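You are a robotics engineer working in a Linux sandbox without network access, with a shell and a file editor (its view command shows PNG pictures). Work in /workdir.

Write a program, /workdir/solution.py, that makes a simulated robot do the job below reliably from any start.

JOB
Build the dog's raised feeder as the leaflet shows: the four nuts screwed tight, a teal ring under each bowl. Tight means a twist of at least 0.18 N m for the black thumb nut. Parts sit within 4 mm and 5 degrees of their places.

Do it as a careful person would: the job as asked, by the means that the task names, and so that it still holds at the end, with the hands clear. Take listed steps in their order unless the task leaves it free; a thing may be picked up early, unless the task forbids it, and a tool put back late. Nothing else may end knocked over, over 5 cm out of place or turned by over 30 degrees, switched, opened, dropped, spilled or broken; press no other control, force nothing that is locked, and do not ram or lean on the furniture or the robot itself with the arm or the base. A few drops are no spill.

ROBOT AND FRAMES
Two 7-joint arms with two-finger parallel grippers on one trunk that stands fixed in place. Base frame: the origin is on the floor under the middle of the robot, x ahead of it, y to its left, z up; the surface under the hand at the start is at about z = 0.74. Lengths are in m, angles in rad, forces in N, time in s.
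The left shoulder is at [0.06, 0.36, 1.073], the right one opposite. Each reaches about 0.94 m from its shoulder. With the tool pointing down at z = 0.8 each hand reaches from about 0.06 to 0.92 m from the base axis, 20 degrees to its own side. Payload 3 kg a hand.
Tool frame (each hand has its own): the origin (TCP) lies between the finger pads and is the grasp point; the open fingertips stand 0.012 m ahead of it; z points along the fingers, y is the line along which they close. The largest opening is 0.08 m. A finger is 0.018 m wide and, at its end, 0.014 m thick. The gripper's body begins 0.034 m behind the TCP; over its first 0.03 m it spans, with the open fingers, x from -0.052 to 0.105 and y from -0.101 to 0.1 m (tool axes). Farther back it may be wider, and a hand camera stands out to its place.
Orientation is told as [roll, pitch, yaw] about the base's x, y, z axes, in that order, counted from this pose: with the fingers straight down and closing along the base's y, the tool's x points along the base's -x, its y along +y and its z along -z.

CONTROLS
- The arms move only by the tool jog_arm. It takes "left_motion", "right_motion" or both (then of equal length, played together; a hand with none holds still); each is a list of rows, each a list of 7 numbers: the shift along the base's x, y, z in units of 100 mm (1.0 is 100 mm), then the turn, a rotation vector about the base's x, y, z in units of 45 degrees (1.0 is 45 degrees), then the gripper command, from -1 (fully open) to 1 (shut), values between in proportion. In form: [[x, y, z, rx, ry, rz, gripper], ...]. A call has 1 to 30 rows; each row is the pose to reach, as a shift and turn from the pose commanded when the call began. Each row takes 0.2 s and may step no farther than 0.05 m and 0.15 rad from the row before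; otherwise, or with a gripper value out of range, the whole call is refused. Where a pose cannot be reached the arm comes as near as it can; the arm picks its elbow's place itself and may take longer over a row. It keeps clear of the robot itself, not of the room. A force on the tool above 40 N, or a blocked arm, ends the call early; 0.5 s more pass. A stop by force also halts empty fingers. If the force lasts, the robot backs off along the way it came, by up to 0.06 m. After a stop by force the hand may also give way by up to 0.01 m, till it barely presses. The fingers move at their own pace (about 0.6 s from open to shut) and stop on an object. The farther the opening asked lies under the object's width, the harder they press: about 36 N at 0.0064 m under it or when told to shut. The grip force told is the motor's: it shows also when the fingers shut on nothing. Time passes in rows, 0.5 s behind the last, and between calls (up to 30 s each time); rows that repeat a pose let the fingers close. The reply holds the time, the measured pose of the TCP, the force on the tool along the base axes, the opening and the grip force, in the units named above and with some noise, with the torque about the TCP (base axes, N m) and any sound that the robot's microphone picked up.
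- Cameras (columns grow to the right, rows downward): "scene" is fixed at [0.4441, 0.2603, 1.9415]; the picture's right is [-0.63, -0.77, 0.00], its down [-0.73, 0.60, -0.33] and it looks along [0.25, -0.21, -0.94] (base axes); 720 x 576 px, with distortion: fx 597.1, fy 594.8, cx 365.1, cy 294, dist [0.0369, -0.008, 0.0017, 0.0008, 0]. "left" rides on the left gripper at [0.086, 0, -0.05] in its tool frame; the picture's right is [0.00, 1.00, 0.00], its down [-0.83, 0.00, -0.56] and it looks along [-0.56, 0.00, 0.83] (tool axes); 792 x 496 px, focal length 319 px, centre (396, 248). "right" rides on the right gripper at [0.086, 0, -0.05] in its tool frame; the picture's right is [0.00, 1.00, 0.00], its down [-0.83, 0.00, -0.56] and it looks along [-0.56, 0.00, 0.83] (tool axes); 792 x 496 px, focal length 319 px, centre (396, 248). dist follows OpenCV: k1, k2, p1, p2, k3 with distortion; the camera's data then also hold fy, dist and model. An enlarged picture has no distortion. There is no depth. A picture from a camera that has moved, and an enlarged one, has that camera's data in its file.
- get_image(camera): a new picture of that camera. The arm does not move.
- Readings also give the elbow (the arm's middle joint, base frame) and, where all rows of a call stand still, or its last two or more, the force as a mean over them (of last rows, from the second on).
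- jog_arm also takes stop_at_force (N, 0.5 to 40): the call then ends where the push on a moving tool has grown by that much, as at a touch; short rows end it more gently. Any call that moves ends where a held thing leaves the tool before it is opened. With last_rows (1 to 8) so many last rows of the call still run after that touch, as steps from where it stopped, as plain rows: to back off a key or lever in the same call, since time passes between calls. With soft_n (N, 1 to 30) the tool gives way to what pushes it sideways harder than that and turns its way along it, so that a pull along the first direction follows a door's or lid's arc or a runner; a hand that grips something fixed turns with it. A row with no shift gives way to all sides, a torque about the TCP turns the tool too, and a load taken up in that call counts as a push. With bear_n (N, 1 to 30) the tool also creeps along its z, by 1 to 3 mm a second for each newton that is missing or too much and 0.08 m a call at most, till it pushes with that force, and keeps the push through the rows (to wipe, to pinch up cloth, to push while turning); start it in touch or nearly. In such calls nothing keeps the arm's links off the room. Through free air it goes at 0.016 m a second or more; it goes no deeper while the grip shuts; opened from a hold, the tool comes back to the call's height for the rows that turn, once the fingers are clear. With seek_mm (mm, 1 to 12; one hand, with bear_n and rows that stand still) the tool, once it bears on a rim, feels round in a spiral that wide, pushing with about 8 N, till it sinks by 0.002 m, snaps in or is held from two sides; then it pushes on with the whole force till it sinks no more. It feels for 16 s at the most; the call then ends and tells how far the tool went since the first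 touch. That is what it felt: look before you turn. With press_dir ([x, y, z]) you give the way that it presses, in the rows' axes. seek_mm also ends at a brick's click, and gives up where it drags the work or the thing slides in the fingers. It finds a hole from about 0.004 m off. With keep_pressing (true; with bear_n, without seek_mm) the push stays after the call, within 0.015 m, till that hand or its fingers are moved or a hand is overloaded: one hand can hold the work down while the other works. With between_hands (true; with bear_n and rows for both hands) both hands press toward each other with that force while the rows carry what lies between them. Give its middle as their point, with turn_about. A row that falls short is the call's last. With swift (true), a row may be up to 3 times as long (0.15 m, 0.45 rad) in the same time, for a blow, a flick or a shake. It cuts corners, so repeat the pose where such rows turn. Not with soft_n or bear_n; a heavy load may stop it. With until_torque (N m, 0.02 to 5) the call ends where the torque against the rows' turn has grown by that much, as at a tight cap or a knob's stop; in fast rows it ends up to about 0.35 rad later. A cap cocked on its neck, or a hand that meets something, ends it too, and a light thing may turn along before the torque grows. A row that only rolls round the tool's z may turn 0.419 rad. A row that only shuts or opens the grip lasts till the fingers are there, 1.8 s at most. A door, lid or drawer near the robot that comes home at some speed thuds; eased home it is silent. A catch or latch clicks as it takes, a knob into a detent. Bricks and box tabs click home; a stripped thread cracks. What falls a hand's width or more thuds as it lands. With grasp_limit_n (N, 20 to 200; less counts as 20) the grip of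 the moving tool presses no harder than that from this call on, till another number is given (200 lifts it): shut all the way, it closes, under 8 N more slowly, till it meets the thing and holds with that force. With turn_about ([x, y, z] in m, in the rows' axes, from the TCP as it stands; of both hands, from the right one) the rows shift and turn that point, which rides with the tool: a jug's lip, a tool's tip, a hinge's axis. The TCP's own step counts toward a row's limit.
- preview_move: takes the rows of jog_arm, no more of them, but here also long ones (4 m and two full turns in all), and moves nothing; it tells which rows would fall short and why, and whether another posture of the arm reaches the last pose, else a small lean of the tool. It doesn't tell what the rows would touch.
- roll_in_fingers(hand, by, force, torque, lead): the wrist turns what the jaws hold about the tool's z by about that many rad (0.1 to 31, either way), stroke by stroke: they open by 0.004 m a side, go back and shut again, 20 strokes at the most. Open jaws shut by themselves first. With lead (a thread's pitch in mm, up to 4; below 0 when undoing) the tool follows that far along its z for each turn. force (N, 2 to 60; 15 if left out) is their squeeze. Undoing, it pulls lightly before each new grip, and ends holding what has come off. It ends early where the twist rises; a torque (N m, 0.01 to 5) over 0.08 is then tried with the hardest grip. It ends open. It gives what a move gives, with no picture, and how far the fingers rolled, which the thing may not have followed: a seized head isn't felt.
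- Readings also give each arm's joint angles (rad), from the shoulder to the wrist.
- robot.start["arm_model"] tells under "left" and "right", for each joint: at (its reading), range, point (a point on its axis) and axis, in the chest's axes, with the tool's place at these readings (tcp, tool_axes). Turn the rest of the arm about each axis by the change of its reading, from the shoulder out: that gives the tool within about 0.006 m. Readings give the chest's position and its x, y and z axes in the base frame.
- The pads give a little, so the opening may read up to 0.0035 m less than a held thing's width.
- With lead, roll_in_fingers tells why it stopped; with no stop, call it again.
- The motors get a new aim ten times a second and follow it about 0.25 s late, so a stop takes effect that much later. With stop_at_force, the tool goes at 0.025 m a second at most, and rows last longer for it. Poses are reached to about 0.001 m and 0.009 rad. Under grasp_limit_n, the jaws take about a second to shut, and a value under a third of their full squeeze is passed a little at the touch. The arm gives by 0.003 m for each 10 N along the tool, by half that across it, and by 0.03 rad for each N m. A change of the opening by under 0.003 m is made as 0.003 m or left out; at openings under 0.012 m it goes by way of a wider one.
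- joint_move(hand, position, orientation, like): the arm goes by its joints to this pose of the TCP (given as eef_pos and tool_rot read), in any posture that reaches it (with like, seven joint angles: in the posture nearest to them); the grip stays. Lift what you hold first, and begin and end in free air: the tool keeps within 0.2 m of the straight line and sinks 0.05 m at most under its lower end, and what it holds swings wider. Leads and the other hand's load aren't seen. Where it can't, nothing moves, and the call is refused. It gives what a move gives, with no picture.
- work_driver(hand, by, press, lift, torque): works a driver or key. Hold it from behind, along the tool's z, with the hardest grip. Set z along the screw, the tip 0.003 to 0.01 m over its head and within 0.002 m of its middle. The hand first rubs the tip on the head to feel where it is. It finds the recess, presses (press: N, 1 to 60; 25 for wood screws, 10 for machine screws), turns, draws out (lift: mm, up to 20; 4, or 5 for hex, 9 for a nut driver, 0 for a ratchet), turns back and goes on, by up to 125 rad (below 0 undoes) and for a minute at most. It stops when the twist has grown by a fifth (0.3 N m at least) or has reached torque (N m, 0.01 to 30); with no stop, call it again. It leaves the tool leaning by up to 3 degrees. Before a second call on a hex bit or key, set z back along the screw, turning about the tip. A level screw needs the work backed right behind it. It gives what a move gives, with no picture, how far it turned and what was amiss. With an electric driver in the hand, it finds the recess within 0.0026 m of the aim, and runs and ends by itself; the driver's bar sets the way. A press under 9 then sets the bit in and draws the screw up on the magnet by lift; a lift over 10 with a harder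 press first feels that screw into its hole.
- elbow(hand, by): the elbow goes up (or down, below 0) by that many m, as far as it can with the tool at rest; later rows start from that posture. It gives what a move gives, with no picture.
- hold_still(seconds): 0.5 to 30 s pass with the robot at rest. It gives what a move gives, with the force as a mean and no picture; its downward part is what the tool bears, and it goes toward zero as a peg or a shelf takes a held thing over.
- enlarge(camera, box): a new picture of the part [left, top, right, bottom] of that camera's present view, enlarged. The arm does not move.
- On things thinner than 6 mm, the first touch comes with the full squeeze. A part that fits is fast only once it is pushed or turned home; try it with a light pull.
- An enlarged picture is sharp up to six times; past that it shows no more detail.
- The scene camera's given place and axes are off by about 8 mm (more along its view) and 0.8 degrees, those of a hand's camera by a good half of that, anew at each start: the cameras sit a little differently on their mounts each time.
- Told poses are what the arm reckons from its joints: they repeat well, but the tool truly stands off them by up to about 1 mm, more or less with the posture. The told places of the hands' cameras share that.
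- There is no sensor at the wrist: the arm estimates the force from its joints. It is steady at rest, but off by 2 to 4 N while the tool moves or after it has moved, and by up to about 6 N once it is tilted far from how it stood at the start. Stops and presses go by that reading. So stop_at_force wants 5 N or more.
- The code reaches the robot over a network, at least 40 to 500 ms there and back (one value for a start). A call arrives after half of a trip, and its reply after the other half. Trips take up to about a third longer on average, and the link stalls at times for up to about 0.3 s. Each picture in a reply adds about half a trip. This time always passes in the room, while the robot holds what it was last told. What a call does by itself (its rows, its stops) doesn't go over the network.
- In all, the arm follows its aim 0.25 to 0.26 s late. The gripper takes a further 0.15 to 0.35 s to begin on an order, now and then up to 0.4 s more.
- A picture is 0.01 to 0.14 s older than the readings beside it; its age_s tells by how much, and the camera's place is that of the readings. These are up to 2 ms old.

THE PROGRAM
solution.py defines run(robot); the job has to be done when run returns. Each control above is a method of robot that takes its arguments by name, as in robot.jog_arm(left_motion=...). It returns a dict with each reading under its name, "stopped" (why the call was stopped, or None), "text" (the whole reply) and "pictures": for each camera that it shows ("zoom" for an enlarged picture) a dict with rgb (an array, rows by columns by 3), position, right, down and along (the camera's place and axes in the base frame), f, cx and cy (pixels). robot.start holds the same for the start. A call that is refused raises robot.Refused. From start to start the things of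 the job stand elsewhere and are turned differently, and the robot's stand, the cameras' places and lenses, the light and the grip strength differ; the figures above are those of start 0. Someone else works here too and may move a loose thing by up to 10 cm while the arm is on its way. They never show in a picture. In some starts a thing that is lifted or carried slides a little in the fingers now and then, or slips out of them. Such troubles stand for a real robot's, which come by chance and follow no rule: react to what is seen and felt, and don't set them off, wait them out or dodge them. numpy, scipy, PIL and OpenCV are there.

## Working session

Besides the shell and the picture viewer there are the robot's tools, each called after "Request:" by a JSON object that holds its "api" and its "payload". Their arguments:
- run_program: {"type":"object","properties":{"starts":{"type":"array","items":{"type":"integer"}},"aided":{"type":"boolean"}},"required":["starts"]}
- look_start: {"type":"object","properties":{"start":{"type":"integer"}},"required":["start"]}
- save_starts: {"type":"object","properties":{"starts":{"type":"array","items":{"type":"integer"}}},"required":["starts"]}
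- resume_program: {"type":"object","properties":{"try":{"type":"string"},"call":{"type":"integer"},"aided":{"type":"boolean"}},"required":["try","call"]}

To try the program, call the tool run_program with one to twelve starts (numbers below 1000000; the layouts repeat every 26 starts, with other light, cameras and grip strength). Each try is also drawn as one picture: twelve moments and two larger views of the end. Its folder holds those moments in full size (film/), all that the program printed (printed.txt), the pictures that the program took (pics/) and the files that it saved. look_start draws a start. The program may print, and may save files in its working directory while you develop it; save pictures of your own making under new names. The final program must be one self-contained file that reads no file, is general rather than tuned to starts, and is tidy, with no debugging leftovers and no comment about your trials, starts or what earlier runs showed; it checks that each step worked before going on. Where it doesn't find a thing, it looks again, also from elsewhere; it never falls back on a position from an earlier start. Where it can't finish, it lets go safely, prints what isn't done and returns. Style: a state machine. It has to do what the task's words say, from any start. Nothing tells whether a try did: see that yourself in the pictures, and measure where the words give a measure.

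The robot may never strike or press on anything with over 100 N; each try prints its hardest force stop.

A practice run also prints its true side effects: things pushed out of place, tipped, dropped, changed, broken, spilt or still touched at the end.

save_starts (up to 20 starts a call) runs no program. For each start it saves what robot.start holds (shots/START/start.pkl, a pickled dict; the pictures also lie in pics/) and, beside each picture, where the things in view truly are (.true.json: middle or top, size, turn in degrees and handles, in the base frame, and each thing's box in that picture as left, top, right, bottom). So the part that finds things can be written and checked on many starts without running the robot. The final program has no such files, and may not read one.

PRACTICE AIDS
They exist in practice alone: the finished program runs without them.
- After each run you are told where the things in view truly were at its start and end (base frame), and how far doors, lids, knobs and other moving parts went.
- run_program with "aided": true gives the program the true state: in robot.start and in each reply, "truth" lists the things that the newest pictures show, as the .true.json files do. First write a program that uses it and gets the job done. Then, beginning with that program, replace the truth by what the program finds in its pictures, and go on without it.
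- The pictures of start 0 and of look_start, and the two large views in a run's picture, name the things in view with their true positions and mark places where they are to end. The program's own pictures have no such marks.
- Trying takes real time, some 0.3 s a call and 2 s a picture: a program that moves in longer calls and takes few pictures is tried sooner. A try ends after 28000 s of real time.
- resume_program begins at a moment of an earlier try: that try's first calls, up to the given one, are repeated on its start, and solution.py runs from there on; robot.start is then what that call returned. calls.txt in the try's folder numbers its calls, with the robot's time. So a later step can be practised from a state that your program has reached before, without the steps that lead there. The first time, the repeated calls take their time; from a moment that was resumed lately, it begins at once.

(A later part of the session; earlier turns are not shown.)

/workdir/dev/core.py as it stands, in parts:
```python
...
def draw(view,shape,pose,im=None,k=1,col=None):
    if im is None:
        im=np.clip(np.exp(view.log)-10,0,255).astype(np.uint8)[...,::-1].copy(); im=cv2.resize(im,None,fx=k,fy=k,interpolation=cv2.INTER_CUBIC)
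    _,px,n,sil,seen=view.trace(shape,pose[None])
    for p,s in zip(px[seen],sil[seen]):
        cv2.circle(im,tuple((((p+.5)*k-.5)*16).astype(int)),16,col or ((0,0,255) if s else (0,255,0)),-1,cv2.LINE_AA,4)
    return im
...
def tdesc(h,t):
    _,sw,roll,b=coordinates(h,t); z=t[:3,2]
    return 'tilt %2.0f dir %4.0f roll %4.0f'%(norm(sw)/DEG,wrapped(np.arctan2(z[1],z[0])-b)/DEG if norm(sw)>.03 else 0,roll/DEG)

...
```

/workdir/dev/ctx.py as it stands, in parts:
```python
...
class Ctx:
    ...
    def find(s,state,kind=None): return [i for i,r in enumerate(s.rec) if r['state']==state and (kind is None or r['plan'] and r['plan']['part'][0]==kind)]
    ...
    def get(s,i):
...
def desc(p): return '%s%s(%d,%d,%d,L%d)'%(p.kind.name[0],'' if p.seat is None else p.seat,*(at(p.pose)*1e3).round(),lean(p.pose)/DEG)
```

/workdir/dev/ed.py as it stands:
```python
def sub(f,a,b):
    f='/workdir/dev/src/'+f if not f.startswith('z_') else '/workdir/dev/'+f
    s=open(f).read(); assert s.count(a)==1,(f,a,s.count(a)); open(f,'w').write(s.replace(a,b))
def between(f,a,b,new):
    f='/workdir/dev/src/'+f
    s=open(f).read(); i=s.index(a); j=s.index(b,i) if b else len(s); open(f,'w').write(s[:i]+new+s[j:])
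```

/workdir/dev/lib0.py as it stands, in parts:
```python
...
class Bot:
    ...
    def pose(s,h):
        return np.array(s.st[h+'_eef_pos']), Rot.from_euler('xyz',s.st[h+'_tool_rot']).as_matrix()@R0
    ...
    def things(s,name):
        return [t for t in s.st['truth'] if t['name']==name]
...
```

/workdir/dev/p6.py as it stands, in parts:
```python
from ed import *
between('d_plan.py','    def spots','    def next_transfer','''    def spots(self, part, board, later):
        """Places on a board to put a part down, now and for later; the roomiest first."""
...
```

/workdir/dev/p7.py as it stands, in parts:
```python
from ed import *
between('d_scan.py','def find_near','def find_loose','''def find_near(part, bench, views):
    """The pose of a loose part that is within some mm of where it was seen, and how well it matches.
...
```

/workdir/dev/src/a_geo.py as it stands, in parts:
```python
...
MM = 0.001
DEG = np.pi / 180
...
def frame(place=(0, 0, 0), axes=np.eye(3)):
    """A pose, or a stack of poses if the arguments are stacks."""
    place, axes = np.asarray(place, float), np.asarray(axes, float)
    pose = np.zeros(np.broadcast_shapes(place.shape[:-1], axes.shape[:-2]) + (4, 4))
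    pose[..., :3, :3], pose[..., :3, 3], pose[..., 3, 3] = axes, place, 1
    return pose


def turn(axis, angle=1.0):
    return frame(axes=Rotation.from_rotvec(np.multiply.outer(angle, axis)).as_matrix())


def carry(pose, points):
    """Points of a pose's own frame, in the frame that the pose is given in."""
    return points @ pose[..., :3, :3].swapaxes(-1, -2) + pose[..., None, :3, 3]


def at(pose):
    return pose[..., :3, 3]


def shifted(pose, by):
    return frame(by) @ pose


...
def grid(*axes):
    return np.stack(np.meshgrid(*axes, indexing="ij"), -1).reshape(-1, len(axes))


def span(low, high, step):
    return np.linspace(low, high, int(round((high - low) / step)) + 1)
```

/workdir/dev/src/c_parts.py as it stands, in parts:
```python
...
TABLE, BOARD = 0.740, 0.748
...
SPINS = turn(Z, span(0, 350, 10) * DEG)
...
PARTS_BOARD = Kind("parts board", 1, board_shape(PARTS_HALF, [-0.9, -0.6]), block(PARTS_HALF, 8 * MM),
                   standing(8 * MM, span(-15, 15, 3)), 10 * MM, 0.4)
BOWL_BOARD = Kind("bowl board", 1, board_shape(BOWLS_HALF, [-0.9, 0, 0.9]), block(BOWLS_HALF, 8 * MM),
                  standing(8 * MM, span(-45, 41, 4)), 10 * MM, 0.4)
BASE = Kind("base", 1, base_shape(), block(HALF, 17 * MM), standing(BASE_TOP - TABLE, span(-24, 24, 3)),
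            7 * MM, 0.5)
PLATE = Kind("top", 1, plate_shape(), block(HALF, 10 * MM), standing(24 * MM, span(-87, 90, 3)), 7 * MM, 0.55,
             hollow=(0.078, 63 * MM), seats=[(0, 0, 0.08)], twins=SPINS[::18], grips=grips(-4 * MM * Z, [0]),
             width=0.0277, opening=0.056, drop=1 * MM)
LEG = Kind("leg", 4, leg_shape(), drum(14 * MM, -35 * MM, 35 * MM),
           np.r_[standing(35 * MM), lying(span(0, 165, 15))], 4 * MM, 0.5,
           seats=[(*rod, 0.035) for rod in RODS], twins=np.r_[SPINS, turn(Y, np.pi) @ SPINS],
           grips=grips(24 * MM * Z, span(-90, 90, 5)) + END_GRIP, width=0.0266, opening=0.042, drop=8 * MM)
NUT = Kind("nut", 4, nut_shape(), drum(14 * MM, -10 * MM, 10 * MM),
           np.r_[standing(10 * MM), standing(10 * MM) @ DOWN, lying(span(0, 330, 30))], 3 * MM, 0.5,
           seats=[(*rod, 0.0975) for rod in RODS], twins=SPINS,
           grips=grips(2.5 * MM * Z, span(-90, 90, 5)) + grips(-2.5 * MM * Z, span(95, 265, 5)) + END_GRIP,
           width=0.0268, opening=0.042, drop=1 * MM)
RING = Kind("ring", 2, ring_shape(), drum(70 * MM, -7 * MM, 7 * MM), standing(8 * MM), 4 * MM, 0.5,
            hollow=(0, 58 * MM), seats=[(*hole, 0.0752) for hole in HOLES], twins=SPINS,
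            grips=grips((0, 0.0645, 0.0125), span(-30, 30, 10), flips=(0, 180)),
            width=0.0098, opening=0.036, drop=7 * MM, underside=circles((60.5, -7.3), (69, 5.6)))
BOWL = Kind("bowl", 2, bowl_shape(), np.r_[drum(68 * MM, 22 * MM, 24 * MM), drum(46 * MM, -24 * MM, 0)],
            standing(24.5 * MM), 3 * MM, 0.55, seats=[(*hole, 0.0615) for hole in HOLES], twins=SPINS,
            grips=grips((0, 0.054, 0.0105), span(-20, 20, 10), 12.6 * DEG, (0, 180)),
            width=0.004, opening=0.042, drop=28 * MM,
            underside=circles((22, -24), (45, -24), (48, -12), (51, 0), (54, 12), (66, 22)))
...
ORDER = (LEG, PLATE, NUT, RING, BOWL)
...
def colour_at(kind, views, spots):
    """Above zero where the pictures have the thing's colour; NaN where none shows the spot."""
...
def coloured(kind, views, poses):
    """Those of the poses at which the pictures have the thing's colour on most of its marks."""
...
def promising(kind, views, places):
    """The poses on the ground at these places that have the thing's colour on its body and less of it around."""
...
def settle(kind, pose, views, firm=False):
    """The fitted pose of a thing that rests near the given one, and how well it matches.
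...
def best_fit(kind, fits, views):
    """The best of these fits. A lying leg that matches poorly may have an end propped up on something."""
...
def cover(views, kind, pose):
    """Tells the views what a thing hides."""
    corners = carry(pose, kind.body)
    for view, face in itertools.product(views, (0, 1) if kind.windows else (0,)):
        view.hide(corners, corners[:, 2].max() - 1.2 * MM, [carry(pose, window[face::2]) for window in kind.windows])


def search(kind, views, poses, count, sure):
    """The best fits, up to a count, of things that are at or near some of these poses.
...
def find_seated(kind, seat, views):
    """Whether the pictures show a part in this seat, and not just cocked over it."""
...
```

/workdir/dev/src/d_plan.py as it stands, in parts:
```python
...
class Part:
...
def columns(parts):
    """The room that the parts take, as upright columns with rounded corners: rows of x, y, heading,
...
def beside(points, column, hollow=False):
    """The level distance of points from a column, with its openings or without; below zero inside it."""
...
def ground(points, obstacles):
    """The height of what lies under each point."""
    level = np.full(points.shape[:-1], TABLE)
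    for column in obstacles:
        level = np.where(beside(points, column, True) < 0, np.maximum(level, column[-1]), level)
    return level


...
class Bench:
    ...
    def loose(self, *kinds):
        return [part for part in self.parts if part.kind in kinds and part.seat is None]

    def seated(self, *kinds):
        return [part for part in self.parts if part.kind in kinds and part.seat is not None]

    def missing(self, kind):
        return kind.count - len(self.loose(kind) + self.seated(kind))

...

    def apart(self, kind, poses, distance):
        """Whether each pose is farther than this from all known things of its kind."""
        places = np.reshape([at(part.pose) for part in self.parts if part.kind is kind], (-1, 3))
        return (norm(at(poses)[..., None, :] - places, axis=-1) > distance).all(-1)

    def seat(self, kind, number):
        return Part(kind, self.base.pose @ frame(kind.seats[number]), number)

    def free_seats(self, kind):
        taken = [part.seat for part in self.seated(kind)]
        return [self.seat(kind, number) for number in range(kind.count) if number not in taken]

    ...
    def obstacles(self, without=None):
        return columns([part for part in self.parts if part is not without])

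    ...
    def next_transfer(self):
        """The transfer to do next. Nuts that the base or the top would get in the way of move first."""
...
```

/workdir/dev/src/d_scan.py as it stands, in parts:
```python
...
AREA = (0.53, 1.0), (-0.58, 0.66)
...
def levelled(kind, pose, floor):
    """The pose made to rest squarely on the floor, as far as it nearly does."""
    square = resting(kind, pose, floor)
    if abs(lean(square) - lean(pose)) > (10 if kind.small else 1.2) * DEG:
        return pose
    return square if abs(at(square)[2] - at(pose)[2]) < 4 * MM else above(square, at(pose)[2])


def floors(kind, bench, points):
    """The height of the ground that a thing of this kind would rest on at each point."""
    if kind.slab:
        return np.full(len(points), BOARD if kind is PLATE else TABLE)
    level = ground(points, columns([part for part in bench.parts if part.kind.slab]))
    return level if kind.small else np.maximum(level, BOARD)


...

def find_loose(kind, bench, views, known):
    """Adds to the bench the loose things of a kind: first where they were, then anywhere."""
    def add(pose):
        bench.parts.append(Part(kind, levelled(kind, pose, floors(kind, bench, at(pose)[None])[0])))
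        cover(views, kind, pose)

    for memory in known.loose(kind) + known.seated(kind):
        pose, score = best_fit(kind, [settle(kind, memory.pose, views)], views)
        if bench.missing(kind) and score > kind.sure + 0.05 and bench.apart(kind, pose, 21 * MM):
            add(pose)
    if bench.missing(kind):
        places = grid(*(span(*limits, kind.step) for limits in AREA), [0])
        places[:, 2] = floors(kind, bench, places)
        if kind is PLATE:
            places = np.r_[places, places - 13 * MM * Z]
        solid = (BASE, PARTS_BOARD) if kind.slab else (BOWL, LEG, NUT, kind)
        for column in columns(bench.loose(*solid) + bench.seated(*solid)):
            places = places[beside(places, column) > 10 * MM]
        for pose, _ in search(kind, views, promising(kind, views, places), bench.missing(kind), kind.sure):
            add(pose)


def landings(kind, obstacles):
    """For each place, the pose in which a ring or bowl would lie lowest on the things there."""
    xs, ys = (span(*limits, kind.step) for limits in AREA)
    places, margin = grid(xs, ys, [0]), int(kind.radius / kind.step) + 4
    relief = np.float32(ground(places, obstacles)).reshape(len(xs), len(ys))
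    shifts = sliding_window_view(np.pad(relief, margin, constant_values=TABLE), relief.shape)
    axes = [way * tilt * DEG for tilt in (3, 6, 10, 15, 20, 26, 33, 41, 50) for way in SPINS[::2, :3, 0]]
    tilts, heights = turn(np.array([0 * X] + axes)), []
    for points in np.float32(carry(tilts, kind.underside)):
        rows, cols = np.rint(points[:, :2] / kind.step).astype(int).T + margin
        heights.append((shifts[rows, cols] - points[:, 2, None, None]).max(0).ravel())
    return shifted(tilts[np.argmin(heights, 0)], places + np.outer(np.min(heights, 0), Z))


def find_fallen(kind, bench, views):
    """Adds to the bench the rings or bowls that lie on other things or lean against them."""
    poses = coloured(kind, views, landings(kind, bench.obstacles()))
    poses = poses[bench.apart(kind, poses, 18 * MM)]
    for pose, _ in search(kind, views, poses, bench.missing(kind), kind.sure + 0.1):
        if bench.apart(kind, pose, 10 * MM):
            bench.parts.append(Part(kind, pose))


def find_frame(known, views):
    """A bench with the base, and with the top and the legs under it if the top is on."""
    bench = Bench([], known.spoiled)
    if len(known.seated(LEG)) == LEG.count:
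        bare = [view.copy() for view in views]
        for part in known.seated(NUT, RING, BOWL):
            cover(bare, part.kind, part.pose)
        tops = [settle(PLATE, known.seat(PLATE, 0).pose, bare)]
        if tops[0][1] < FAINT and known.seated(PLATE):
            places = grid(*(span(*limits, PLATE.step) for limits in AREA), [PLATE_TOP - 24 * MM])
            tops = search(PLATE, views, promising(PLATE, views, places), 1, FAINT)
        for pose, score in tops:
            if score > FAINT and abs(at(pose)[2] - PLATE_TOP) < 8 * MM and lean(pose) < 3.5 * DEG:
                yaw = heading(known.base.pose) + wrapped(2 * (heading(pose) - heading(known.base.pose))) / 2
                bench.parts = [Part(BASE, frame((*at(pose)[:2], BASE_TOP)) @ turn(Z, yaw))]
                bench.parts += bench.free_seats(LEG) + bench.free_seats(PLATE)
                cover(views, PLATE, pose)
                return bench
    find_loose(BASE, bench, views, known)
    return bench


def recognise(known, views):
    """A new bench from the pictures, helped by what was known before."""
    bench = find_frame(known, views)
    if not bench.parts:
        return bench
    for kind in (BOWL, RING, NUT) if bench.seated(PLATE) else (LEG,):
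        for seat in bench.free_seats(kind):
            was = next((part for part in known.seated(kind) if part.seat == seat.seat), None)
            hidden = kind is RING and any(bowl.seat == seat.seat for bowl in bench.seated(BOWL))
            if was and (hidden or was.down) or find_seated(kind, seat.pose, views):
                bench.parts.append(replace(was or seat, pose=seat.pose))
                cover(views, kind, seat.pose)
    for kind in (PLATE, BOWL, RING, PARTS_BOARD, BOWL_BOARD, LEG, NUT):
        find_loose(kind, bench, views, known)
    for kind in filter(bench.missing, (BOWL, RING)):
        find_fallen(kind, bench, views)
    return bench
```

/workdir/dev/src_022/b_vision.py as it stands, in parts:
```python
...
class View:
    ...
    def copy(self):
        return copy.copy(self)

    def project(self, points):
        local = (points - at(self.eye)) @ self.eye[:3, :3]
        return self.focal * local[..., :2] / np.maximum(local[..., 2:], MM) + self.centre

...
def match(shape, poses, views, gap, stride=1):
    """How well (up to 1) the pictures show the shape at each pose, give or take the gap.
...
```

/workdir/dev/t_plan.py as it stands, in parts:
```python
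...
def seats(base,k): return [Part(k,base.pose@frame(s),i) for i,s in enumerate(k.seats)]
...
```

```bash
cd /workdir/dev; export OMP_NUM_THREADS=1 OPENBLAS_NUM_THREADS=1; cat > t_fall.py <<'E'
from ctx import *
import time,core
rows=[]
for run,c,tr,tilt in (('023_start171',449,(.741,-.007,.851),25),('023_start180',474,(.728,-.010,.853),33)):
    C=Ctx(run); i=[i for i in C.find('survey') if C.rec[i]['calls']>=c][0]; B,P,V=C.get(i); V=V[:8]
    F=find_frame(B,[v.copy() for v in V]); F.parts+=F.free_seats(NUT)+F.free_seats(RING)
    L=landings(BOWL,F.obstacles()); j=norm(at(L)[:,:2]-tr[:2],axis=1).argsort()[:3]; print([desc(Part(BOWL,L[k])) for k in j])
    poses=frame(tr)@turn(SPINS[:,:3,0]*tilt*DEG); sc=match(BOWL.shape,poses,V,2*MM); pose,s=settle(BOWL,poses[sc.argmax()],V); print(desc(Part(BOWL,pose)),s,pose[:3,2].round(2),'seat',at(F.seat(BOWL,1).pose).round(3),colour_at(BOWL,V,carry(pose,BOWL.shape.marks)).round(2),L[j[0]][:3,2].round(2))
    row=[]
    for v in V:
        cc=v.project(at(pose)[None])[0].astype(int); im=draw(v,BOWL.shape,pose,k=1); im=cv2.copyMakeBorder(im,150,150,150,150,0); cc=cc+150
        if 150<=cc[0]<im.shape[1]-150 and 150<=cc[1]<im.shape[0]-150: row.append(im[cc[1]-150:cc[1]+150,cc[0]-150:cc[0]+150])
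    rows.append(np.hstack((row+[np.zeros((300,300,3),np.uint8)]*4)[:4]))
cv2.imwrite('s1.png',np.vstack(rows))
E
python t_fall.py
```

```text
['b(740,-7,851,L25)', 'b(743,-7,851,L32)', 'b(740,-10,853,L25)']
b(743,-7,852,L25) 0.8818276037508983 [-0.38  0.22  0.9 ] seat [0.731 0.001 0.822] [0.27 0.27 0.21 0.23] [-0.38  0.22  0.9 ]
['b(728,-10,855,L25)', 'b(728,-13,855,L25)', 'b(731,-10,853,L32)']
b(729,-11,854,L33) 0.8889633358063375 [-0.1   0.54  0.84] seat [0.726 0.003 0.822] [ 0.23 -0.28  0.15  0.24] [0.   0.44 0.9 ]
```

View /workdir/dev/s1.png

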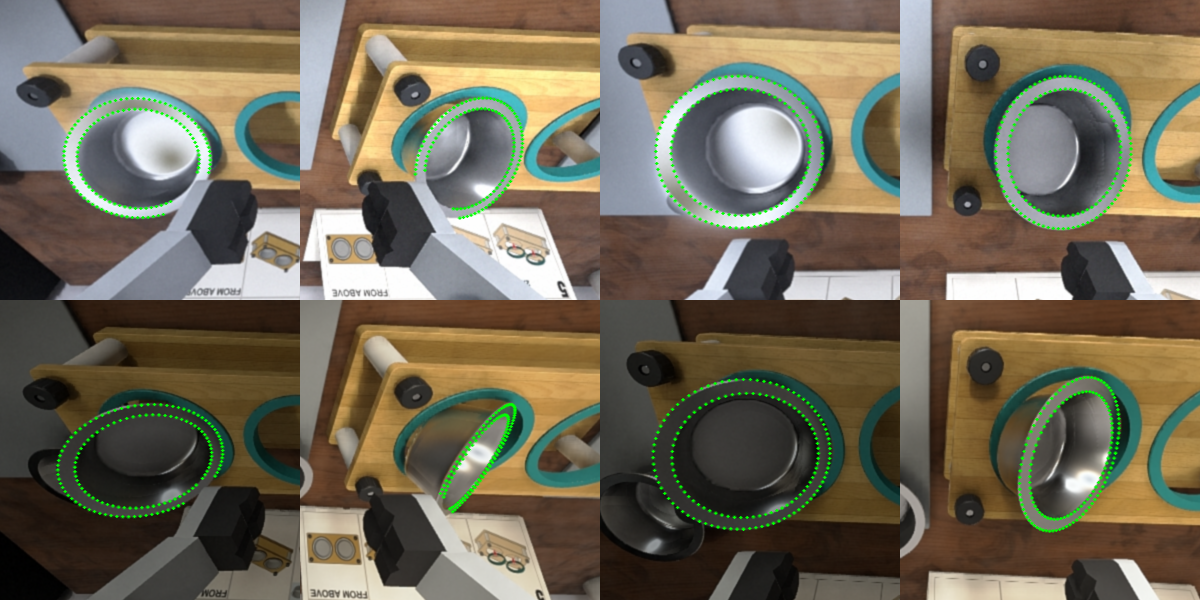

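```bash
cd /workdir/dev; export OMP_NUM_THREADS=1 OPENBLAS_NUM_THREADS=1; python - <<'E'
from ed import *
between('d_scan.py','def find_loose(','def find_frame(','''def landings(kind, obstacles):
    """For each place, the pose in which a ring or bowl would lie lowest on the things there."""
    xs, ys = (span(*limits, kind.step) for limits in AREA)
    places, margin = grid(xs, ys, [0]), int(kind.radius / kind.step) + 4
    relief = np.float32(ground(places, obstacles)).reshape(len(xs), len(ys))
    shifts = sliding_window_view(np.pad(relief, margin, constant_values=TABLE), relief.shape)
    axes = [way * tilt * DEG for tilt in (3, 6, 10, 15, 20, 26, 33, 41, 50) for way in SPINS[::2, :3, 0]]
    tilts, heights = turn(np.array([0 * X] + axes)), []
    for points in np.float32(carry(tilts, kind.underside)):
        rows, cols = np.rint(points[:, :2] / kind.step).astype(int).T + margin
        heights.append((shifts[rows, cols] - points[:, 2, None, None]).max(0).ravel())
    return shifted(tilts[np.argmin(heights, 0)], places + np.outer(np.min(heights, 0), Z))


def find_loose(kind, bench, views, known):
    """Adds to the bench the loose things of a kind: first where they were, then anywhere on the
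    ground, then fallen onto other things."""
    def add(fits):
        for pose, _ in fits:
            if bench.missing(kind) and bench.apart(kind, pose):
                bench.parts.append(Part(kind, levelled(kind, pose, floors(kind, bench, at(pose)[None])[0])))
                cover(views, kind, pose)

    for memory in known.loose(kind) + known.seated(kind):
        pose, score = best_fit(kind, [settle(kind, memory.pose, views)], views)
        if score > kind.sure + 0.05:
            add([(pose, score)])
    if bench.missing(kind):
        places = grid(*(span(*limits, kind.step) for limits in AREA), [0])
        places[:, 2] = floors(kind, bench, places)
        if kind is PLATE:
            places = np.r_[places, places - 13 * MM * Z]
        solid = (BASE, PARTS_BOARD) if kind.slab else (BOWL, LEG, NUT, kind)
        for column in columns(bench.loose(*solid) + bench.seated(*solid)):
            places = places[beside(places, column) > 10 * MM]
        add(search(kind, views, promising(kind, views, places), bench.missing(kind), kind.sure))
    if bench.missing(kind) and known.parts and kind.underside is not None:
        unseen = [part for part in known.parts if part.kind is not kind and bench.missing(part.kind)]
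        poses = coloured(kind, views, landings(kind, columns(bench.parts + unseen)))
        add(search(kind, views, poses[bench.apart(kind, poses)], bench.missing(kind), kind.sure + 0.12))


def find_in_seats(kind, bench, views, known):
    """Adds to the bench the things of a kind that are in their seats. A nut that was screwed down,
    and a ring with a bowl over it, are still there."""
    for seat in bench.free_seats(kind):
        was = next((part for part in known.seated(kind) if part.seat == seat.seat), None)
        bowls = columns(bench.loose(BOWL) + bench.seated(BOWL))
        hidden = kind is RING and any(beside(at(seat.pose), bowl) < 20 * MM for bowl in bowls)
        if was and (hidden or was.down) or find_seated(kind, seat.pose, views):
            bench.parts.append(replace(was or seat, pose=seat.pose))
            cover(views, kind, seat.pose)


''')
between('d_scan.py','def recognise(','','''def recognise(known, views):
    """A new bench from the pictures, helped by what was known before."""
    bench = find_frame(known, views)
    if not bench.parts:
        return bench
    top_on = bench.seated(PLATE)
    find_in_seats(NUT if top_on else LEG, bench, views, known)
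    for kind in (PLATE, BOWL, RING, PARTS_BOARD, BOWL_BOARD, LEG, NUT):
        if top_on and kind in (BOWL, RING):
            find_in_seats(kind, bench, views, known)
        find_loose(kind, bench, views, known)
    return bench
''')
sub('d_plan.py','''    def apart(self, kind, poses, distance):
        """Whether each pose is farther than this from all known things of its kind."""''','''    def apart(self, kind, poses):
        """Whether a thing at each pose would be another one than those known of its kind."""''')
sub('d_plan.py','places, axis=-1) > distance).all(-1)','places, axis=-1) > 18 * MM).all(-1)')
E
cat > t_fall.py <<'E'
from ctx import *
import time,core,sys
from multiprocessing import Pool
def one(a):
    run,i=a; C=Ctx(run); B,P,V=C.get(i); V=V[:8]; t=time.time()
    N=recognise(B,[v.copy() for v in V]); N2=recognise(N,[v.copy() for v in V])
    pl=N.next_transfer() if any(N.free_seats(k) for k in ORDER) else None
    f=lambda N:' '.join(desc(p) for p in N.parts if p.kind in (RING,BOWL))
    return '%s c%d %.0fs n%d %s\n      n%d %s\n      '%(run,C.rec[i]['calls'],time.time()-t,len(N.parts),f(N),len(N2.parts),f(N2))+(str(pl) if not pl else '%s %.1f %s -> %s pick %s'%(pl.hand,pl.cost,desc(pl.part),desc(pl.target),tdesc(pl.hand,pl.pick)))
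cv2.setNumThreads(1)
J=[(r,i) for r in sys.argv[1:] for C in [Ctx(r)] for i in C.find('survey') if any(p[0]=='top' and p[2] is not None for p in C.rec[i]['parts'])]
for l in Pool(2).imap(one,J): print(l,flush=True)
E
python t_fall.py 023_start171 023_start180
```

```text
023_start171 c337 9s n16 b(824,-198,772,L0) b(865,-416,772,L0) r(668,-198,756,L0) r(667,-251,768,L11)
      n16 b(824,-198,772,L0) b(865,-417,772,L0) r(668,-198,756,L0) r(667,-251,768,L11)
      right 2.8 r(667,-251,768,L11) -> r1(731,1,836,L0) pick tilt 12 dir   70 roll   20
023_start171 c368 9s n16 b(824,-198,772,L0) b(864,-416,772,L0) r(668,-198,756,L0) r(732,1,843,L5)
      n16 b(824,-198,772,L0) b(864,-416,772,L0) r(668,-198,756,L0) r(732,1,843,L5)
      left 2.3 r(732,1,843,L5) -> r0(737,157,836,L0) pick tilt  6 dir   50 roll -150
023_start171 c409 9s n16 b(824,-198,772,L0) b(865,-417,772,L0) r0(737,157,836,L0) r(730,-6,846,L8)
      n16 b(824,-198,772,L0) b(864,-416,772,L0) r0(737,157,836,L0) r(730,-5,846,L8)
      right 2.9 r(730,-6,846,L8) -> r1(731,1,836,L0) pick tilt  8 dir -126 roll  -16
023_start171 c451 16s n16 b(865,-417,772,L0) b(743,-7,852,L25) r0(737,157,836,L0) r1(731,1,836,L0)
      n16 b(865,-417,772,L0) b(743,-7,852,L25) r0(737,157,836,L0) r1(731,1,836,L0)
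      right 5.0 b(743,-7,852,L25) -> b1(731,1,822,L0) pick tilt 14 dir  -45 roll   26
023_start180 c385 10s n16 b(850,-194,772,L0) b(813,-405,772,L0) r(668,-197,756,L0) r(639,-258,767,L10)
      n16 b(850,-194,772,L0) b(813,-405,772,L0) r(668,-197,756,L0) r(639,-258,767,L10)
      left 3.1 r(639,-258,767,L10) -> r0(732,159,836,L0) pick tilt  1 dir    0 roll  -69
023_start180 c408 10s n16 b(851,-194,772,L0) b(814,-405,772,L0) r(668,-197,756,L0) r(739,157,846,L11)
      n16 b(851,-194,772,L0) b(814,-405,772,L0) r(668,-197,756,L0) r(739,157,846,L11)
      left 2.9 r(739,157,846,L11) -> r0(731,158,836,L0) pick tilt 12 dir    2 roll  -58
023_start180 c451 9s n16 b(851,-194,772,L0) b(813,-405,772,L0) r0(731,159,836,L0) r1(725,3,836,L0)
      n16 b(851,-194,772,L0) b(813,-405,772,L0) r0(731,159,836,L0) r1(726,3,836,L0)
      right 4.9 b(813,-405,772,L0) -> b1(725,3,822,L0) pick tilt 13 dir   88 roll   -2
023_start180 c476 17s n16 b(851,-194,772,L0) b(729,-11,853,L32) r0(731,159,836,L0) r1(726,3,836,L0)
      n16 b(851,-194,772,L0) b(729,-11,854,L33) r0(731,159,836,L0) r1(726,3,836,L0)
      right 5.0 b(729,-11,853,L32) -> b1(726,3,822,L0) pick tilt 20 dir -104 roll  -14
```

```bash
cd /workdir/dev; ls; ls src; wc -l src/*.py; cat build.sh; diff -rq src src_022
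```

```text
ba.py
build.sh
col.py
core.py
ctx.py
drops.py
e1.py
e2.py
e3.py
e4.py
e5.py
e6.py
e7.py
e8.py
e9.py
ed.py
fake.py
final_022.py
fing.pkl
fing.py
fing2.pkl
geo.py
grip.py
lib0.py
load.py
mc
mc_d.txt
mc_m.txt
nutseat.pkl
odd.py
p1.py
p2.py
p3.py
p4.py
p5.py
p6.py
p7.py
p8.py
s1.png
s2.png
s3.png
sheet.py
src
src_018
src_019
src_022
src_mid
src_old
t_a.py
t_cal.py
t_close.py
t_col.py
t_dbg.py
t_dims.py
t_fall.py
t_far.py
t_find.py
t_fing.py
t_fr.py
t_hold.py
t_hold2.py
t_mc.py
t_near.py
t_nut.py
t_nutseat.py
t_phantom.py
t_plan.py
t_prop.py
t_rec.py
t_rod.py
t_rod2.py
t_seat.py
t_seq.py
t_shape.py
t_stuck.py
t_why.py
t_wrist.py
truth.py
z_dev.py
a_geo.py
b_vision.py
c_parts.py
d_plan.py
d_scan.py
e_rig.py
f_job.py
   97 src/a_geo.py
  270 src/b_vision.py
  366 src/c_parts.py
  371 src/d_plan.py
  131 src/d_scan.py
  132 src/e_rig.py
  377 src/f_job.py
 1744 total
#!/bin/bash
# build.sh final | dev ["{'ring':2}"] | skip ["{'leg':2,'nut':2}"]
cd /workdir
cat dev/src/*.py > solution.py
I=${2:-"{}"}
case $1 in
 dev) sed "s/^SKIP_SCREW = True/SKIP_SCREW = False/;s/^INJECT = {}/INJECT = $I/" dev/z_dev.py >> solution.py;;
 skip) sed "s/^INJECT = {}/INJECT = $I/" dev/z_dev.py >> solution.py;;
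esac
python -m pyflakes solution.py 2>/dev/null; python -c "import ast;ast.parse(open('/workdir/solution.py').read())"; wc -l solution.py
Files src/a_geo.py and src_022/a_geo.py differ
Files src/c_parts.py and src_022/c_parts.py differ
Files src/d_plan.py and src_022/d_plan.py differ
Files src/d_scan.py and src_022/d_scan.py differ
```

```bash
cd /workdir/dev; cat src/f_job.py
```

```text
# ---------------------------------------------------------------- the job

CRUISE = 0.96
TWIST, LEAST_TWIST = 0.35, 0.26  # N m; well over the 0.18 asked for, as the wrist only estimates it
NUT_TOP = 0.861  # of a nut that is screwed down
FINGERTIPS = 12 * MM
JIGGLE = 2.5 * MM * np.repeat([X, -X, X, 0 * X, Y, -Y, Y, 0 * Y], 2, 0)
MOST_STEPS, MOST_TROUBLES = 80, 16


def station(x, y, z, tilt=0, yaw=0):
    return frame((x, y, z)) @ turn(Z, yaw * DEG) @ turn(Y, -tilt * DEG) @ DOWN


REST = {"left": station(0.45, 0.48, 1.08), "right": station(0.45, -0.48, 1.08)}
# Where the left and the right hand look from: at first, then from nearer, then from the sides.
TOURS = [[(station(0.56, 0.25, 1.05), station(0.56, -0.25, 1.05)),
          (station(0.68, 0.15, 1.06, -10), station(0.68, -0.42, 1.06, -10)),
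          (station(0.68, 0.45, 1.06, -10), station(0.68, -0.12, 1.06, -10)),
          (station(0.80, 0.30, 1.00, 8), station(0.78, -0.25, 1.00, 8))],
         [(station(x, y, 0.98, tilt), station(x, y - 0.55, 0.98, tilt))
          for x, tilt in ((0.62, -15), (0.74, 0)) for y in (0.08, 0.28, 0.48)],
         [(station(x, 0.4, 0.98, 0, -90), station(x, -0.3, 0.98, 0, 90)) for x in (0.6, 0.8)]]


class State(Enum):
    CALIBRATE = auto()
    SURVEY = auto()
    DECIDE = auto()
    DRAW_NEAR = auto()
    FETCH = auto()
    CARRY = auto()
    LOWER = auto()
    RELEASE = auto()
    TIGHTEN = auto()
    RECOVER = auto()
    FINISH = auto()


class Job:
    """The state machine: each state is a method that returns the next state."""

    def __init__(self, robot):
        self.rig, self.bench = Rig(robot), Bench()
        self.plan, self.carrying = None, False
        self.steps = self.troubles = 0
        self.surveyed, self.doubted = False, []

    def run(self):
        state = State.CALIBRATE
        while state:
            try:
                state = getattr(self, state.name.lower())()
            except (Trouble, self.rig.robot.Refused) as trouble:
                print(f"{state.name.lower()}: {trouble}")
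                self.troubles += 1
                if state is State.FINISH or self.troubles > MOST_TROUBLES + 2:
                    break
                state = State.RECOVER
        for item in self.undone():
            print("Not done:", item)

    def undone(self):
        """What is still to do, in words."""
        counts = [(kind.count - len(self.bench.seated(kind)), f"{kind.name}(s) not in place") for kind in ORDER]
        counts.append((sum(not nut.tight for nut in self.bench.seated(NUT)), "nut(s) not tight"))
        return [f"{count} {what}" for count, what in counts if count]

    # ------------------------------------------------------------ moving and looking

    def rise(self, hands, speed=0.2):
        low = [hand for hand in hands if at(self.rig.aim[hand])[2] < CRUISE - 5 * MM]
        if low:
            self.rig.move({hand: above(self.rig.aim[hand], CRUISE) for hand in low}, speed)

    def go(self, hand, goal, speed):
        """Takes a hand straight to a pose, and checks that the arm has got there."""
        self.rig.move({hand: goal}, speed)
        if norm(at(self.rig.tool(hand)) - at(goal)) > 6 * MM:
            self.bench.spoiled.append(goal)
            raise Trouble(f"the {hand} arm does not reach its pose")

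    def travel(self, hand, goal, speed=0.24):
        """Takes a hand over everything to a pose, the other hand out of its way."""
        self.rise(HANDS)
        other = HANDS[hand == "left"]
        if norm(at(self.rig.aim[other]) - at(REST[other])) > 0.02:
            self.rig.move({other: REST[other]})
        self.go(hand, above(goal, max(at(goal)[2], CRUISE)), speed)
        if at(goal)[2] < CRUISE:
            self.go(hand, goal, 0.15)

    def feel(self, goals, speed=0.025, force=9):
        """Lowers hands till they arrive or touch something. Returns how far from its goal the worst is."""
        self.rig.move(goals, speed, stop_at_force=force)
        return max(norm(at(self.rig.tool(hand)) - at(goal)) for hand, goal in goals.items())

    def seize(self, hand, pose, kind, width):
        """Lowers the open fingers round a part and shuts them on it."""
        self.rig.move({hand: shifted(pose, 0.04 * Z)}, 0.1)
        if self.feel({hand: pose}) > 3 * MM:
            self.bench.spoiled.append(pose)
            raise Trouble(f"the hand did not get to the {kind.name}")
        self.rig.grip([hand], SHUT)
        if not max(width - 4 * MM, 1.5 * MM) < self.rig.read(hand, "width") < width + 4 * MM:
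            self.bench.spoiled.append(pose)
            raise Trouble(f"the fingers missed the {kind.name}")

    def views(self, hand, part, rods=()):
        """A picture, and enlarged ones of the part if it is small and of the ends of these rods."""
        view, tips = self.rig.look(hand), carry(self.bench.base.pose, ROD_TIPS)
        details = [carry(part.pose, 1.5 * part.kind.body)] * part.kind.small
        details += [tips[rod] + drum(14 * MM, -20 * MM, 8 * MM) for rod in rods]
        return [view] + [self.rig.view(hand, self.rig.enlarge(hand, view, points)) for points in details]

    def cover_all(self, views, *but):
        for part in self.bench.parts:
            if part not in but:
                cover(views, part.kind, part.pose)

    def track_part(self, hand, part):
        """Fits a loose part anew from close by. Returns how it has moved.
        Where the fit is poor, the part is only believed to be there once a survey has confirmed it."""
        old, views = part.pose, self.views(hand, part)
        self.cover_all(views, part)
        pose, score = find_near(part, self.bench, views)
        if score > (0.33 if part.kind is LEG else 0.45):
            part.pose = pose
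        elif all(norm(at(old) - place) > 5 * MM for place in self.doubted):
            self.doubted.append(at(old))
            raise Trouble(f"the {part.kind.name} is not where it was")
        return part.pose @ inv(old)

    def track_frame(self, views, spot, *but):
        """Fits the base, or the top if it is on, anew: most exactly near a spot."""
        slab = (self.bench.seated(PLATE) or [self.bench.base])[0]
        self.cover_all(views, slab, *but)
        pose = find_slab(slab, views, spot)
        if pose is None:
            raise Trouble(f"the {slab.kind.name} is not where it was")
        self.bench.move_base(pose @ inv(slab.pose) @ self.bench.base.pose)

    def track_rod(self, view, rod):
        """Shifts the base to where a picture shows the tip of one of its rods."""
        self.cover_all([view], self.plan.part)
        tip = carry(self.bench.base.pose, ROD_TIPS)[rod]
        seen = find_rod(tip, view)
        if seen is None:
            raise Trouble("the rod is not where it was")
        self.bench.move_base(shifted(self.bench.base.pose, (seen - tip) * [1, 1, 0]))

    # ------------------------------------------------------------ states

    def calibrate(self):
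        for hand in HANDS:
            for pose in (station(0.6, SIDES[hand] * 0.25, 1.0), station(0.7, SIDES[hand] * 0.3, 1.0), None):
                if self.rig.calibrate(hand) > 0.6 or pose is None:
                    break
                self.rig.move({hand: pose})
        return State.SURVEY

    def survey(self):
        """Finds every part; where one is missing, looks again from elsewhere."""
        pictures, self.rig.jaws = [], dict.fromkeys(HANDS, OPEN)
        for tour in TOURS:
            for poses in tour:
                self.rig.move(dict(zip(HANDS, poses)))
                pictures += [self.rig.look(hand) for hand in HANDS]
            bench = recognise(self.bench, [picture.copy() for picture in pictures])
            if not any(map(bench.missing, (PARTS_BOARD, BOWL_BOARD, BASE, *ORDER))):
                break
        for kind in filter(bench.missing, (BASE, *ORDER)):
            print(f"Not found: {bench.missing(kind)} {kind.name}(s)")
        if bench.missing(BASE):
            return State.FINISH
        self.bench, self.surveyed = bench, True
        return State.DECIDE

    def decide(self):
        """Chooses the next step. Before it ends the job, done or not, it has all looked over."""
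        surveyed, self.surveyed, self.plan = self.surveyed, False, None
        self.steps += 1
        if self.steps > MOST_STEPS:
            return State.FINISH
        if self.bench.nut_to_screw():
            return State.TIGHTEN
        if self.undone():
            self.plan = self.bench.next_transfer()
            if self.plan:
                return State.FETCH
            if self.bench.shortfall():
                return State.DRAW_NEAR
        return State.FINISH if surveyed else State.SURVEY

    def draw_near(self):
        """Both hands draw the base toward the robot by its near rods."""
        def holds():
            tips = carry(self.bench.base.pose, ROD_TIPS[[0, 2]])
            return {hand: station(x, y, z - 10 * MM) for hand, (x, y, z) in zip(HANDS, tips)}

        self.rise(HANDS)
        self.rig.grip(HANDS, LEG.opening)
        self.rig.move({hand: above(pose, CRUISE) for hand, pose in holds().items()})
        self.track_frame([self.rig.look(hand) for hand in HANDS], at(self.bench.base.pose))
        self.rig.move({hand: shifted(pose, 0.03 * Z) for hand, pose in holds().items()}, 0.15)
        if self.feel(holds()) > 4 * MM:
            raise Trouble("something is in the fingers' way")
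        self.rig.grip(HANDS, SHUT)
        if any(abs(self.rig.read(hand, "width") - 7 * MM) > 4 * MM for hand in HANDS):
            raise Trouble("a hand missed its rod")
        drawn = self.bench.drawn_base().pose
        self.rig.move({hand: drawn @ inv(self.bench.base.pose) @ self.rig.aim[hand] for hand in HANDS}, 0.02)
        self.bench.move_base(drawn)
        self.rig.grip(HANDS, LEG.opening)
        self.rise(HANDS)
        self.track_frame([self.rig.look(hand) for hand in HANDS], at(self.bench.base.pose))
        return State.DECIDE

    def fetch(self):
        """Looks at the part from close by, takes it and lifts it."""
        plan, rig = self.plan, self.rig
        hand, kind = plan.hand, plan.part.kind
        width, rig.jaws[hand] = kind.jaws(plan.hold)
        self.travel(hand, shifted(plan.pick, (0.13 if kind is PLATE else 0.06) * Z))
        change = self.track_part(hand, plan.part)
        if norm(turn_between(np.eye(4), change)) > 15 * DEG:
            return State.DECIDE
        plan.pick = change @ plan.pick
        self.seize(hand, plan.pick, kind, width)
        self.carrying = True
        self.rise([hand], 0.12)
        return State.CARRY

    def carry(self):
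        """Brings the part over its target, and measures both there."""
        plan = self.plan
        hand, kind, target = plan.hand, plan.part.kind, plan.target
        self.travel(hand, self.hover(ROD_TIP + 0.03), 0.24 if kind.small else 0.15)
        rods = ([1, 3] if kind is PLATE else [target.seat]) if plan.onto_rods else []
        views = self.views(hand, Part(kind, self.rig.tool(hand) @ plan.hold), rods)
        plan.hold = find_hold(kind, plan.hold, views, 0.03 if plan.misses else 0.2)
        cover(views, kind, views[0].tool @ plan.hold)
        if target.seat is not None:
            self.track_frame(views[:1], at(target.pose), plan.part)
            if kind.small:
                self.track_rod(views[-1], target.seat)
            target.pose = self.bench.seat(kind, target.seat).pose
        cost, plan.put = self.bench.giving(hand, plan.part, plan.hold, target, plan.put, loyalty=2)
        if np.isinf(cost):
            raise Trouble(f"the {kind.name} sits too badly in the fingers")
        return State.LOWER

    def hover(self, height):
        """The tool's pose over the target with the held part's lowest point at this height."""
        plan = self.plan
        lowest = carry(plan.put @ plan.hold, plan.part.kind.body)[:, 2].min()
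        return shifted(plan.put, (height - lowest) * Z)

    def lower(self):
        """Lowers the part to its target. If it does not get there, it is lifted for a new look."""
        plan, rig, hand = self.plan, self.rig, self.plan.hand
        self.go(hand, self.hover(ROD_TIP + 0.02), 0.1)
        if plan.onto_rods:
            rig.move({hand: self.hover(ROD_TIP + 4 * MM)}, 0.05)
            arrived = self.thread(self.hover(ROD_TIP - 7 * MM), 0.007, 7, 1) and self.thread(plan.put, 0.02, 10, 2)
        else:
            rig.move({hand: shifted(plan.put, min(0.025, at(rig.aim[hand])[2] - at(plan.put)[2]) * Z)}, 0.1)
            arrived = self.feel({hand: plan.put}, 0.02, 12) < (4 + 2 * plan.misses) * MM
        if arrived:
            if plan.target.seat is not None and plan.part.kind in (PLATE, RING):
                self.ease_home()
            return State.RELEASE
        plan.misses += 1
        if plan.misses == 3:
            self.bench.spoiled.append(plan.put)
            raise Trouble(f"the {plan.part.kind.name} does not go into its place")
        self.rise([hand], 0.05)
        return State.CARRY

    def thread(self, goal, speed, force, tries):
        """Takes the part down its rods to a pose's height. Where it catches, the hand feels round
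        for the way on. Returns whether it got there."""
        rig, hand, height = self.rig, self.plan.hand, at(goal)[2]
        for _ in range(tries):
            if at(rig.aim[hand])[2] > height and self.feel({hand: above(rig.aim[hand], height)}, speed, force) > 3 * MM:
                rig.jog({hand: [rig.aim[hand]] * 3}, bear_n=force + 2, seek_mm=4, press_dir=[0, 0, -1])
            if at(rig.tool(hand))[2] < height + 3 * MM:
                return True
        return False

    def ease_home(self):
        """Moves the top or a ring to and fro in its seat, so that no edge of it stays caught.
        The top is pressed down lightly meanwhile, till it lies on the legs."""
        plan, rig = self.plan, self.rig
        pressed = plan.part.kind is PLATE
        middle = above(rig.aim[plan.hand], at(plan.put)[2] - pressed * 3 * MM)
        for _ in range(3):
            rig.jog({plan.hand: shifted(middle, JIGGLE)})
            if not pressed or at(rig.tool(plan.hand) @ plan.hold)[2] < PLATE_TOP + 1.5 * MM:
                break

    def release(self):
        """Lets the part go, draws back, and checks that it sits where it should."""
        plan = self.plan
        hand, kind, target = plan.hand, plan.part.kind, plan.target
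        self.carrying = False
        self.rig.grip([hand], kind.jaws(plan.hold)[1])
        self.bench = self.bench.changed(plan.part, target)
        self.rise([hand], 0.15)
        if plan.put[2, 0] < -0.2:  # the camera is on the low side, and would look past the part
            self.rig.move({hand: above(self.rig.aim[hand] @ frame(-0.1 * Z), CRUISE)}, 0.15)
        if target.seat is None:
            self.track_part(hand, target)
        else:
            views = self.views(hand, target)
            self.track_frame([views[0].copy()], at(target.pose))
            self.cover_all(views, target)
            if not find_seated(kind, target.pose, views):
                raise Trouble(f"the {kind.name} does not sit in its place")
        return State.DECIDE

    def tighten(self):
        """Screws a nut on with an upright hand till the twist is reached, then feels whether it is down.
        It counts as tight once two other nuts were down before it, so that the top cannot settle."""
        def over_nut(height):
            return station(*at(nut.pose)[:2], height, 0, coordinates(hand, nut.pose)[3] / DEG)

        nut, rig = self.bench.nut_to_screw(), self.rig
        hand = min(HANDS, key=lambda hand: norm(at(nut.pose) - SHOULDERS[hand]))
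        nut.tries += 1
        rig.jaws[hand] = NUT.opening
        self.travel(hand, over_nut(0.92))
        self.track_frame([rig.look(hand)], at(nut.pose))
        self.seize(hand, over_nut(NUT_TOP + (-4 if nut.down else 3) * MM), NUT, NUT.width)
        twist = rig.screw(hand, TWIST)
        rig.grip([hand], NUT.opening)
        self.rise([hand])
        rig.unwind(hand, over_nut(CRUISE + 0.02))
        self.track_frame([rig.look(hand)], at(nut.pose))
        rig.jaws[hand] = SHUT
        rig.move({hand: over_nut(NUT_TOP + FINGERTIPS + 15 * MM)}, 0.1)
        self.feel({hand: over_nut(NUT_TOP + FINGERTIPS - 2 * MM)}, 0.01, 6)
        height = at(rig.tool(hand))[2] - FINGERTIPS
        self.rise([hand])
        if twist < LEAST_TWIST or height > NUT_TOP + 2.5 * MM:
            raise Trouble(f"the nut stopped {(height - NUT_TOP) / MM:.0f} mm over its place at {twist} N m")
        nut.down = True
        nut.tight = sum(other.down for other in self.bench.seated(NUT)) > 2
        return State.DECIDE

    def recover(self):
        """Sets down what is still held where it came from, and frees both hands."""
        def holding():
            return carrying and rig.read(plan.hand, "width") > 1.5 * MM

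        rig, plan = self.rig, self.plan
        carrying, self.carrying = self.carrying, False
        if holding():
            with suppress(Trouble):
                self.travel(plan.hand, shifted(plan.pick, 0.05 * Z), 0.12)
        if holding():
            self.feel({plan.hand: above(rig.aim[plan.hand], at(plan.pick)[2] + 2 * MM)})
        rig.jaws = {hand: opening or float(np.clip(rig.read(hand, "width") + 14 * MM, LEG.opening, OPEN))
                    for hand, opening in rig.jaws.items()}
        rig.jog({hand: [rig.aim[hand]] for hand in HANDS})
        self.rise(HANDS, 0.1)
        return State.SURVEY if self.troubles < MOST_TROUBLES else State.FINISH

    def finish(self):
        self.rise(HANDS)
        self.rig.move(REST)


def run(robot):
    Job(robot).run()
```

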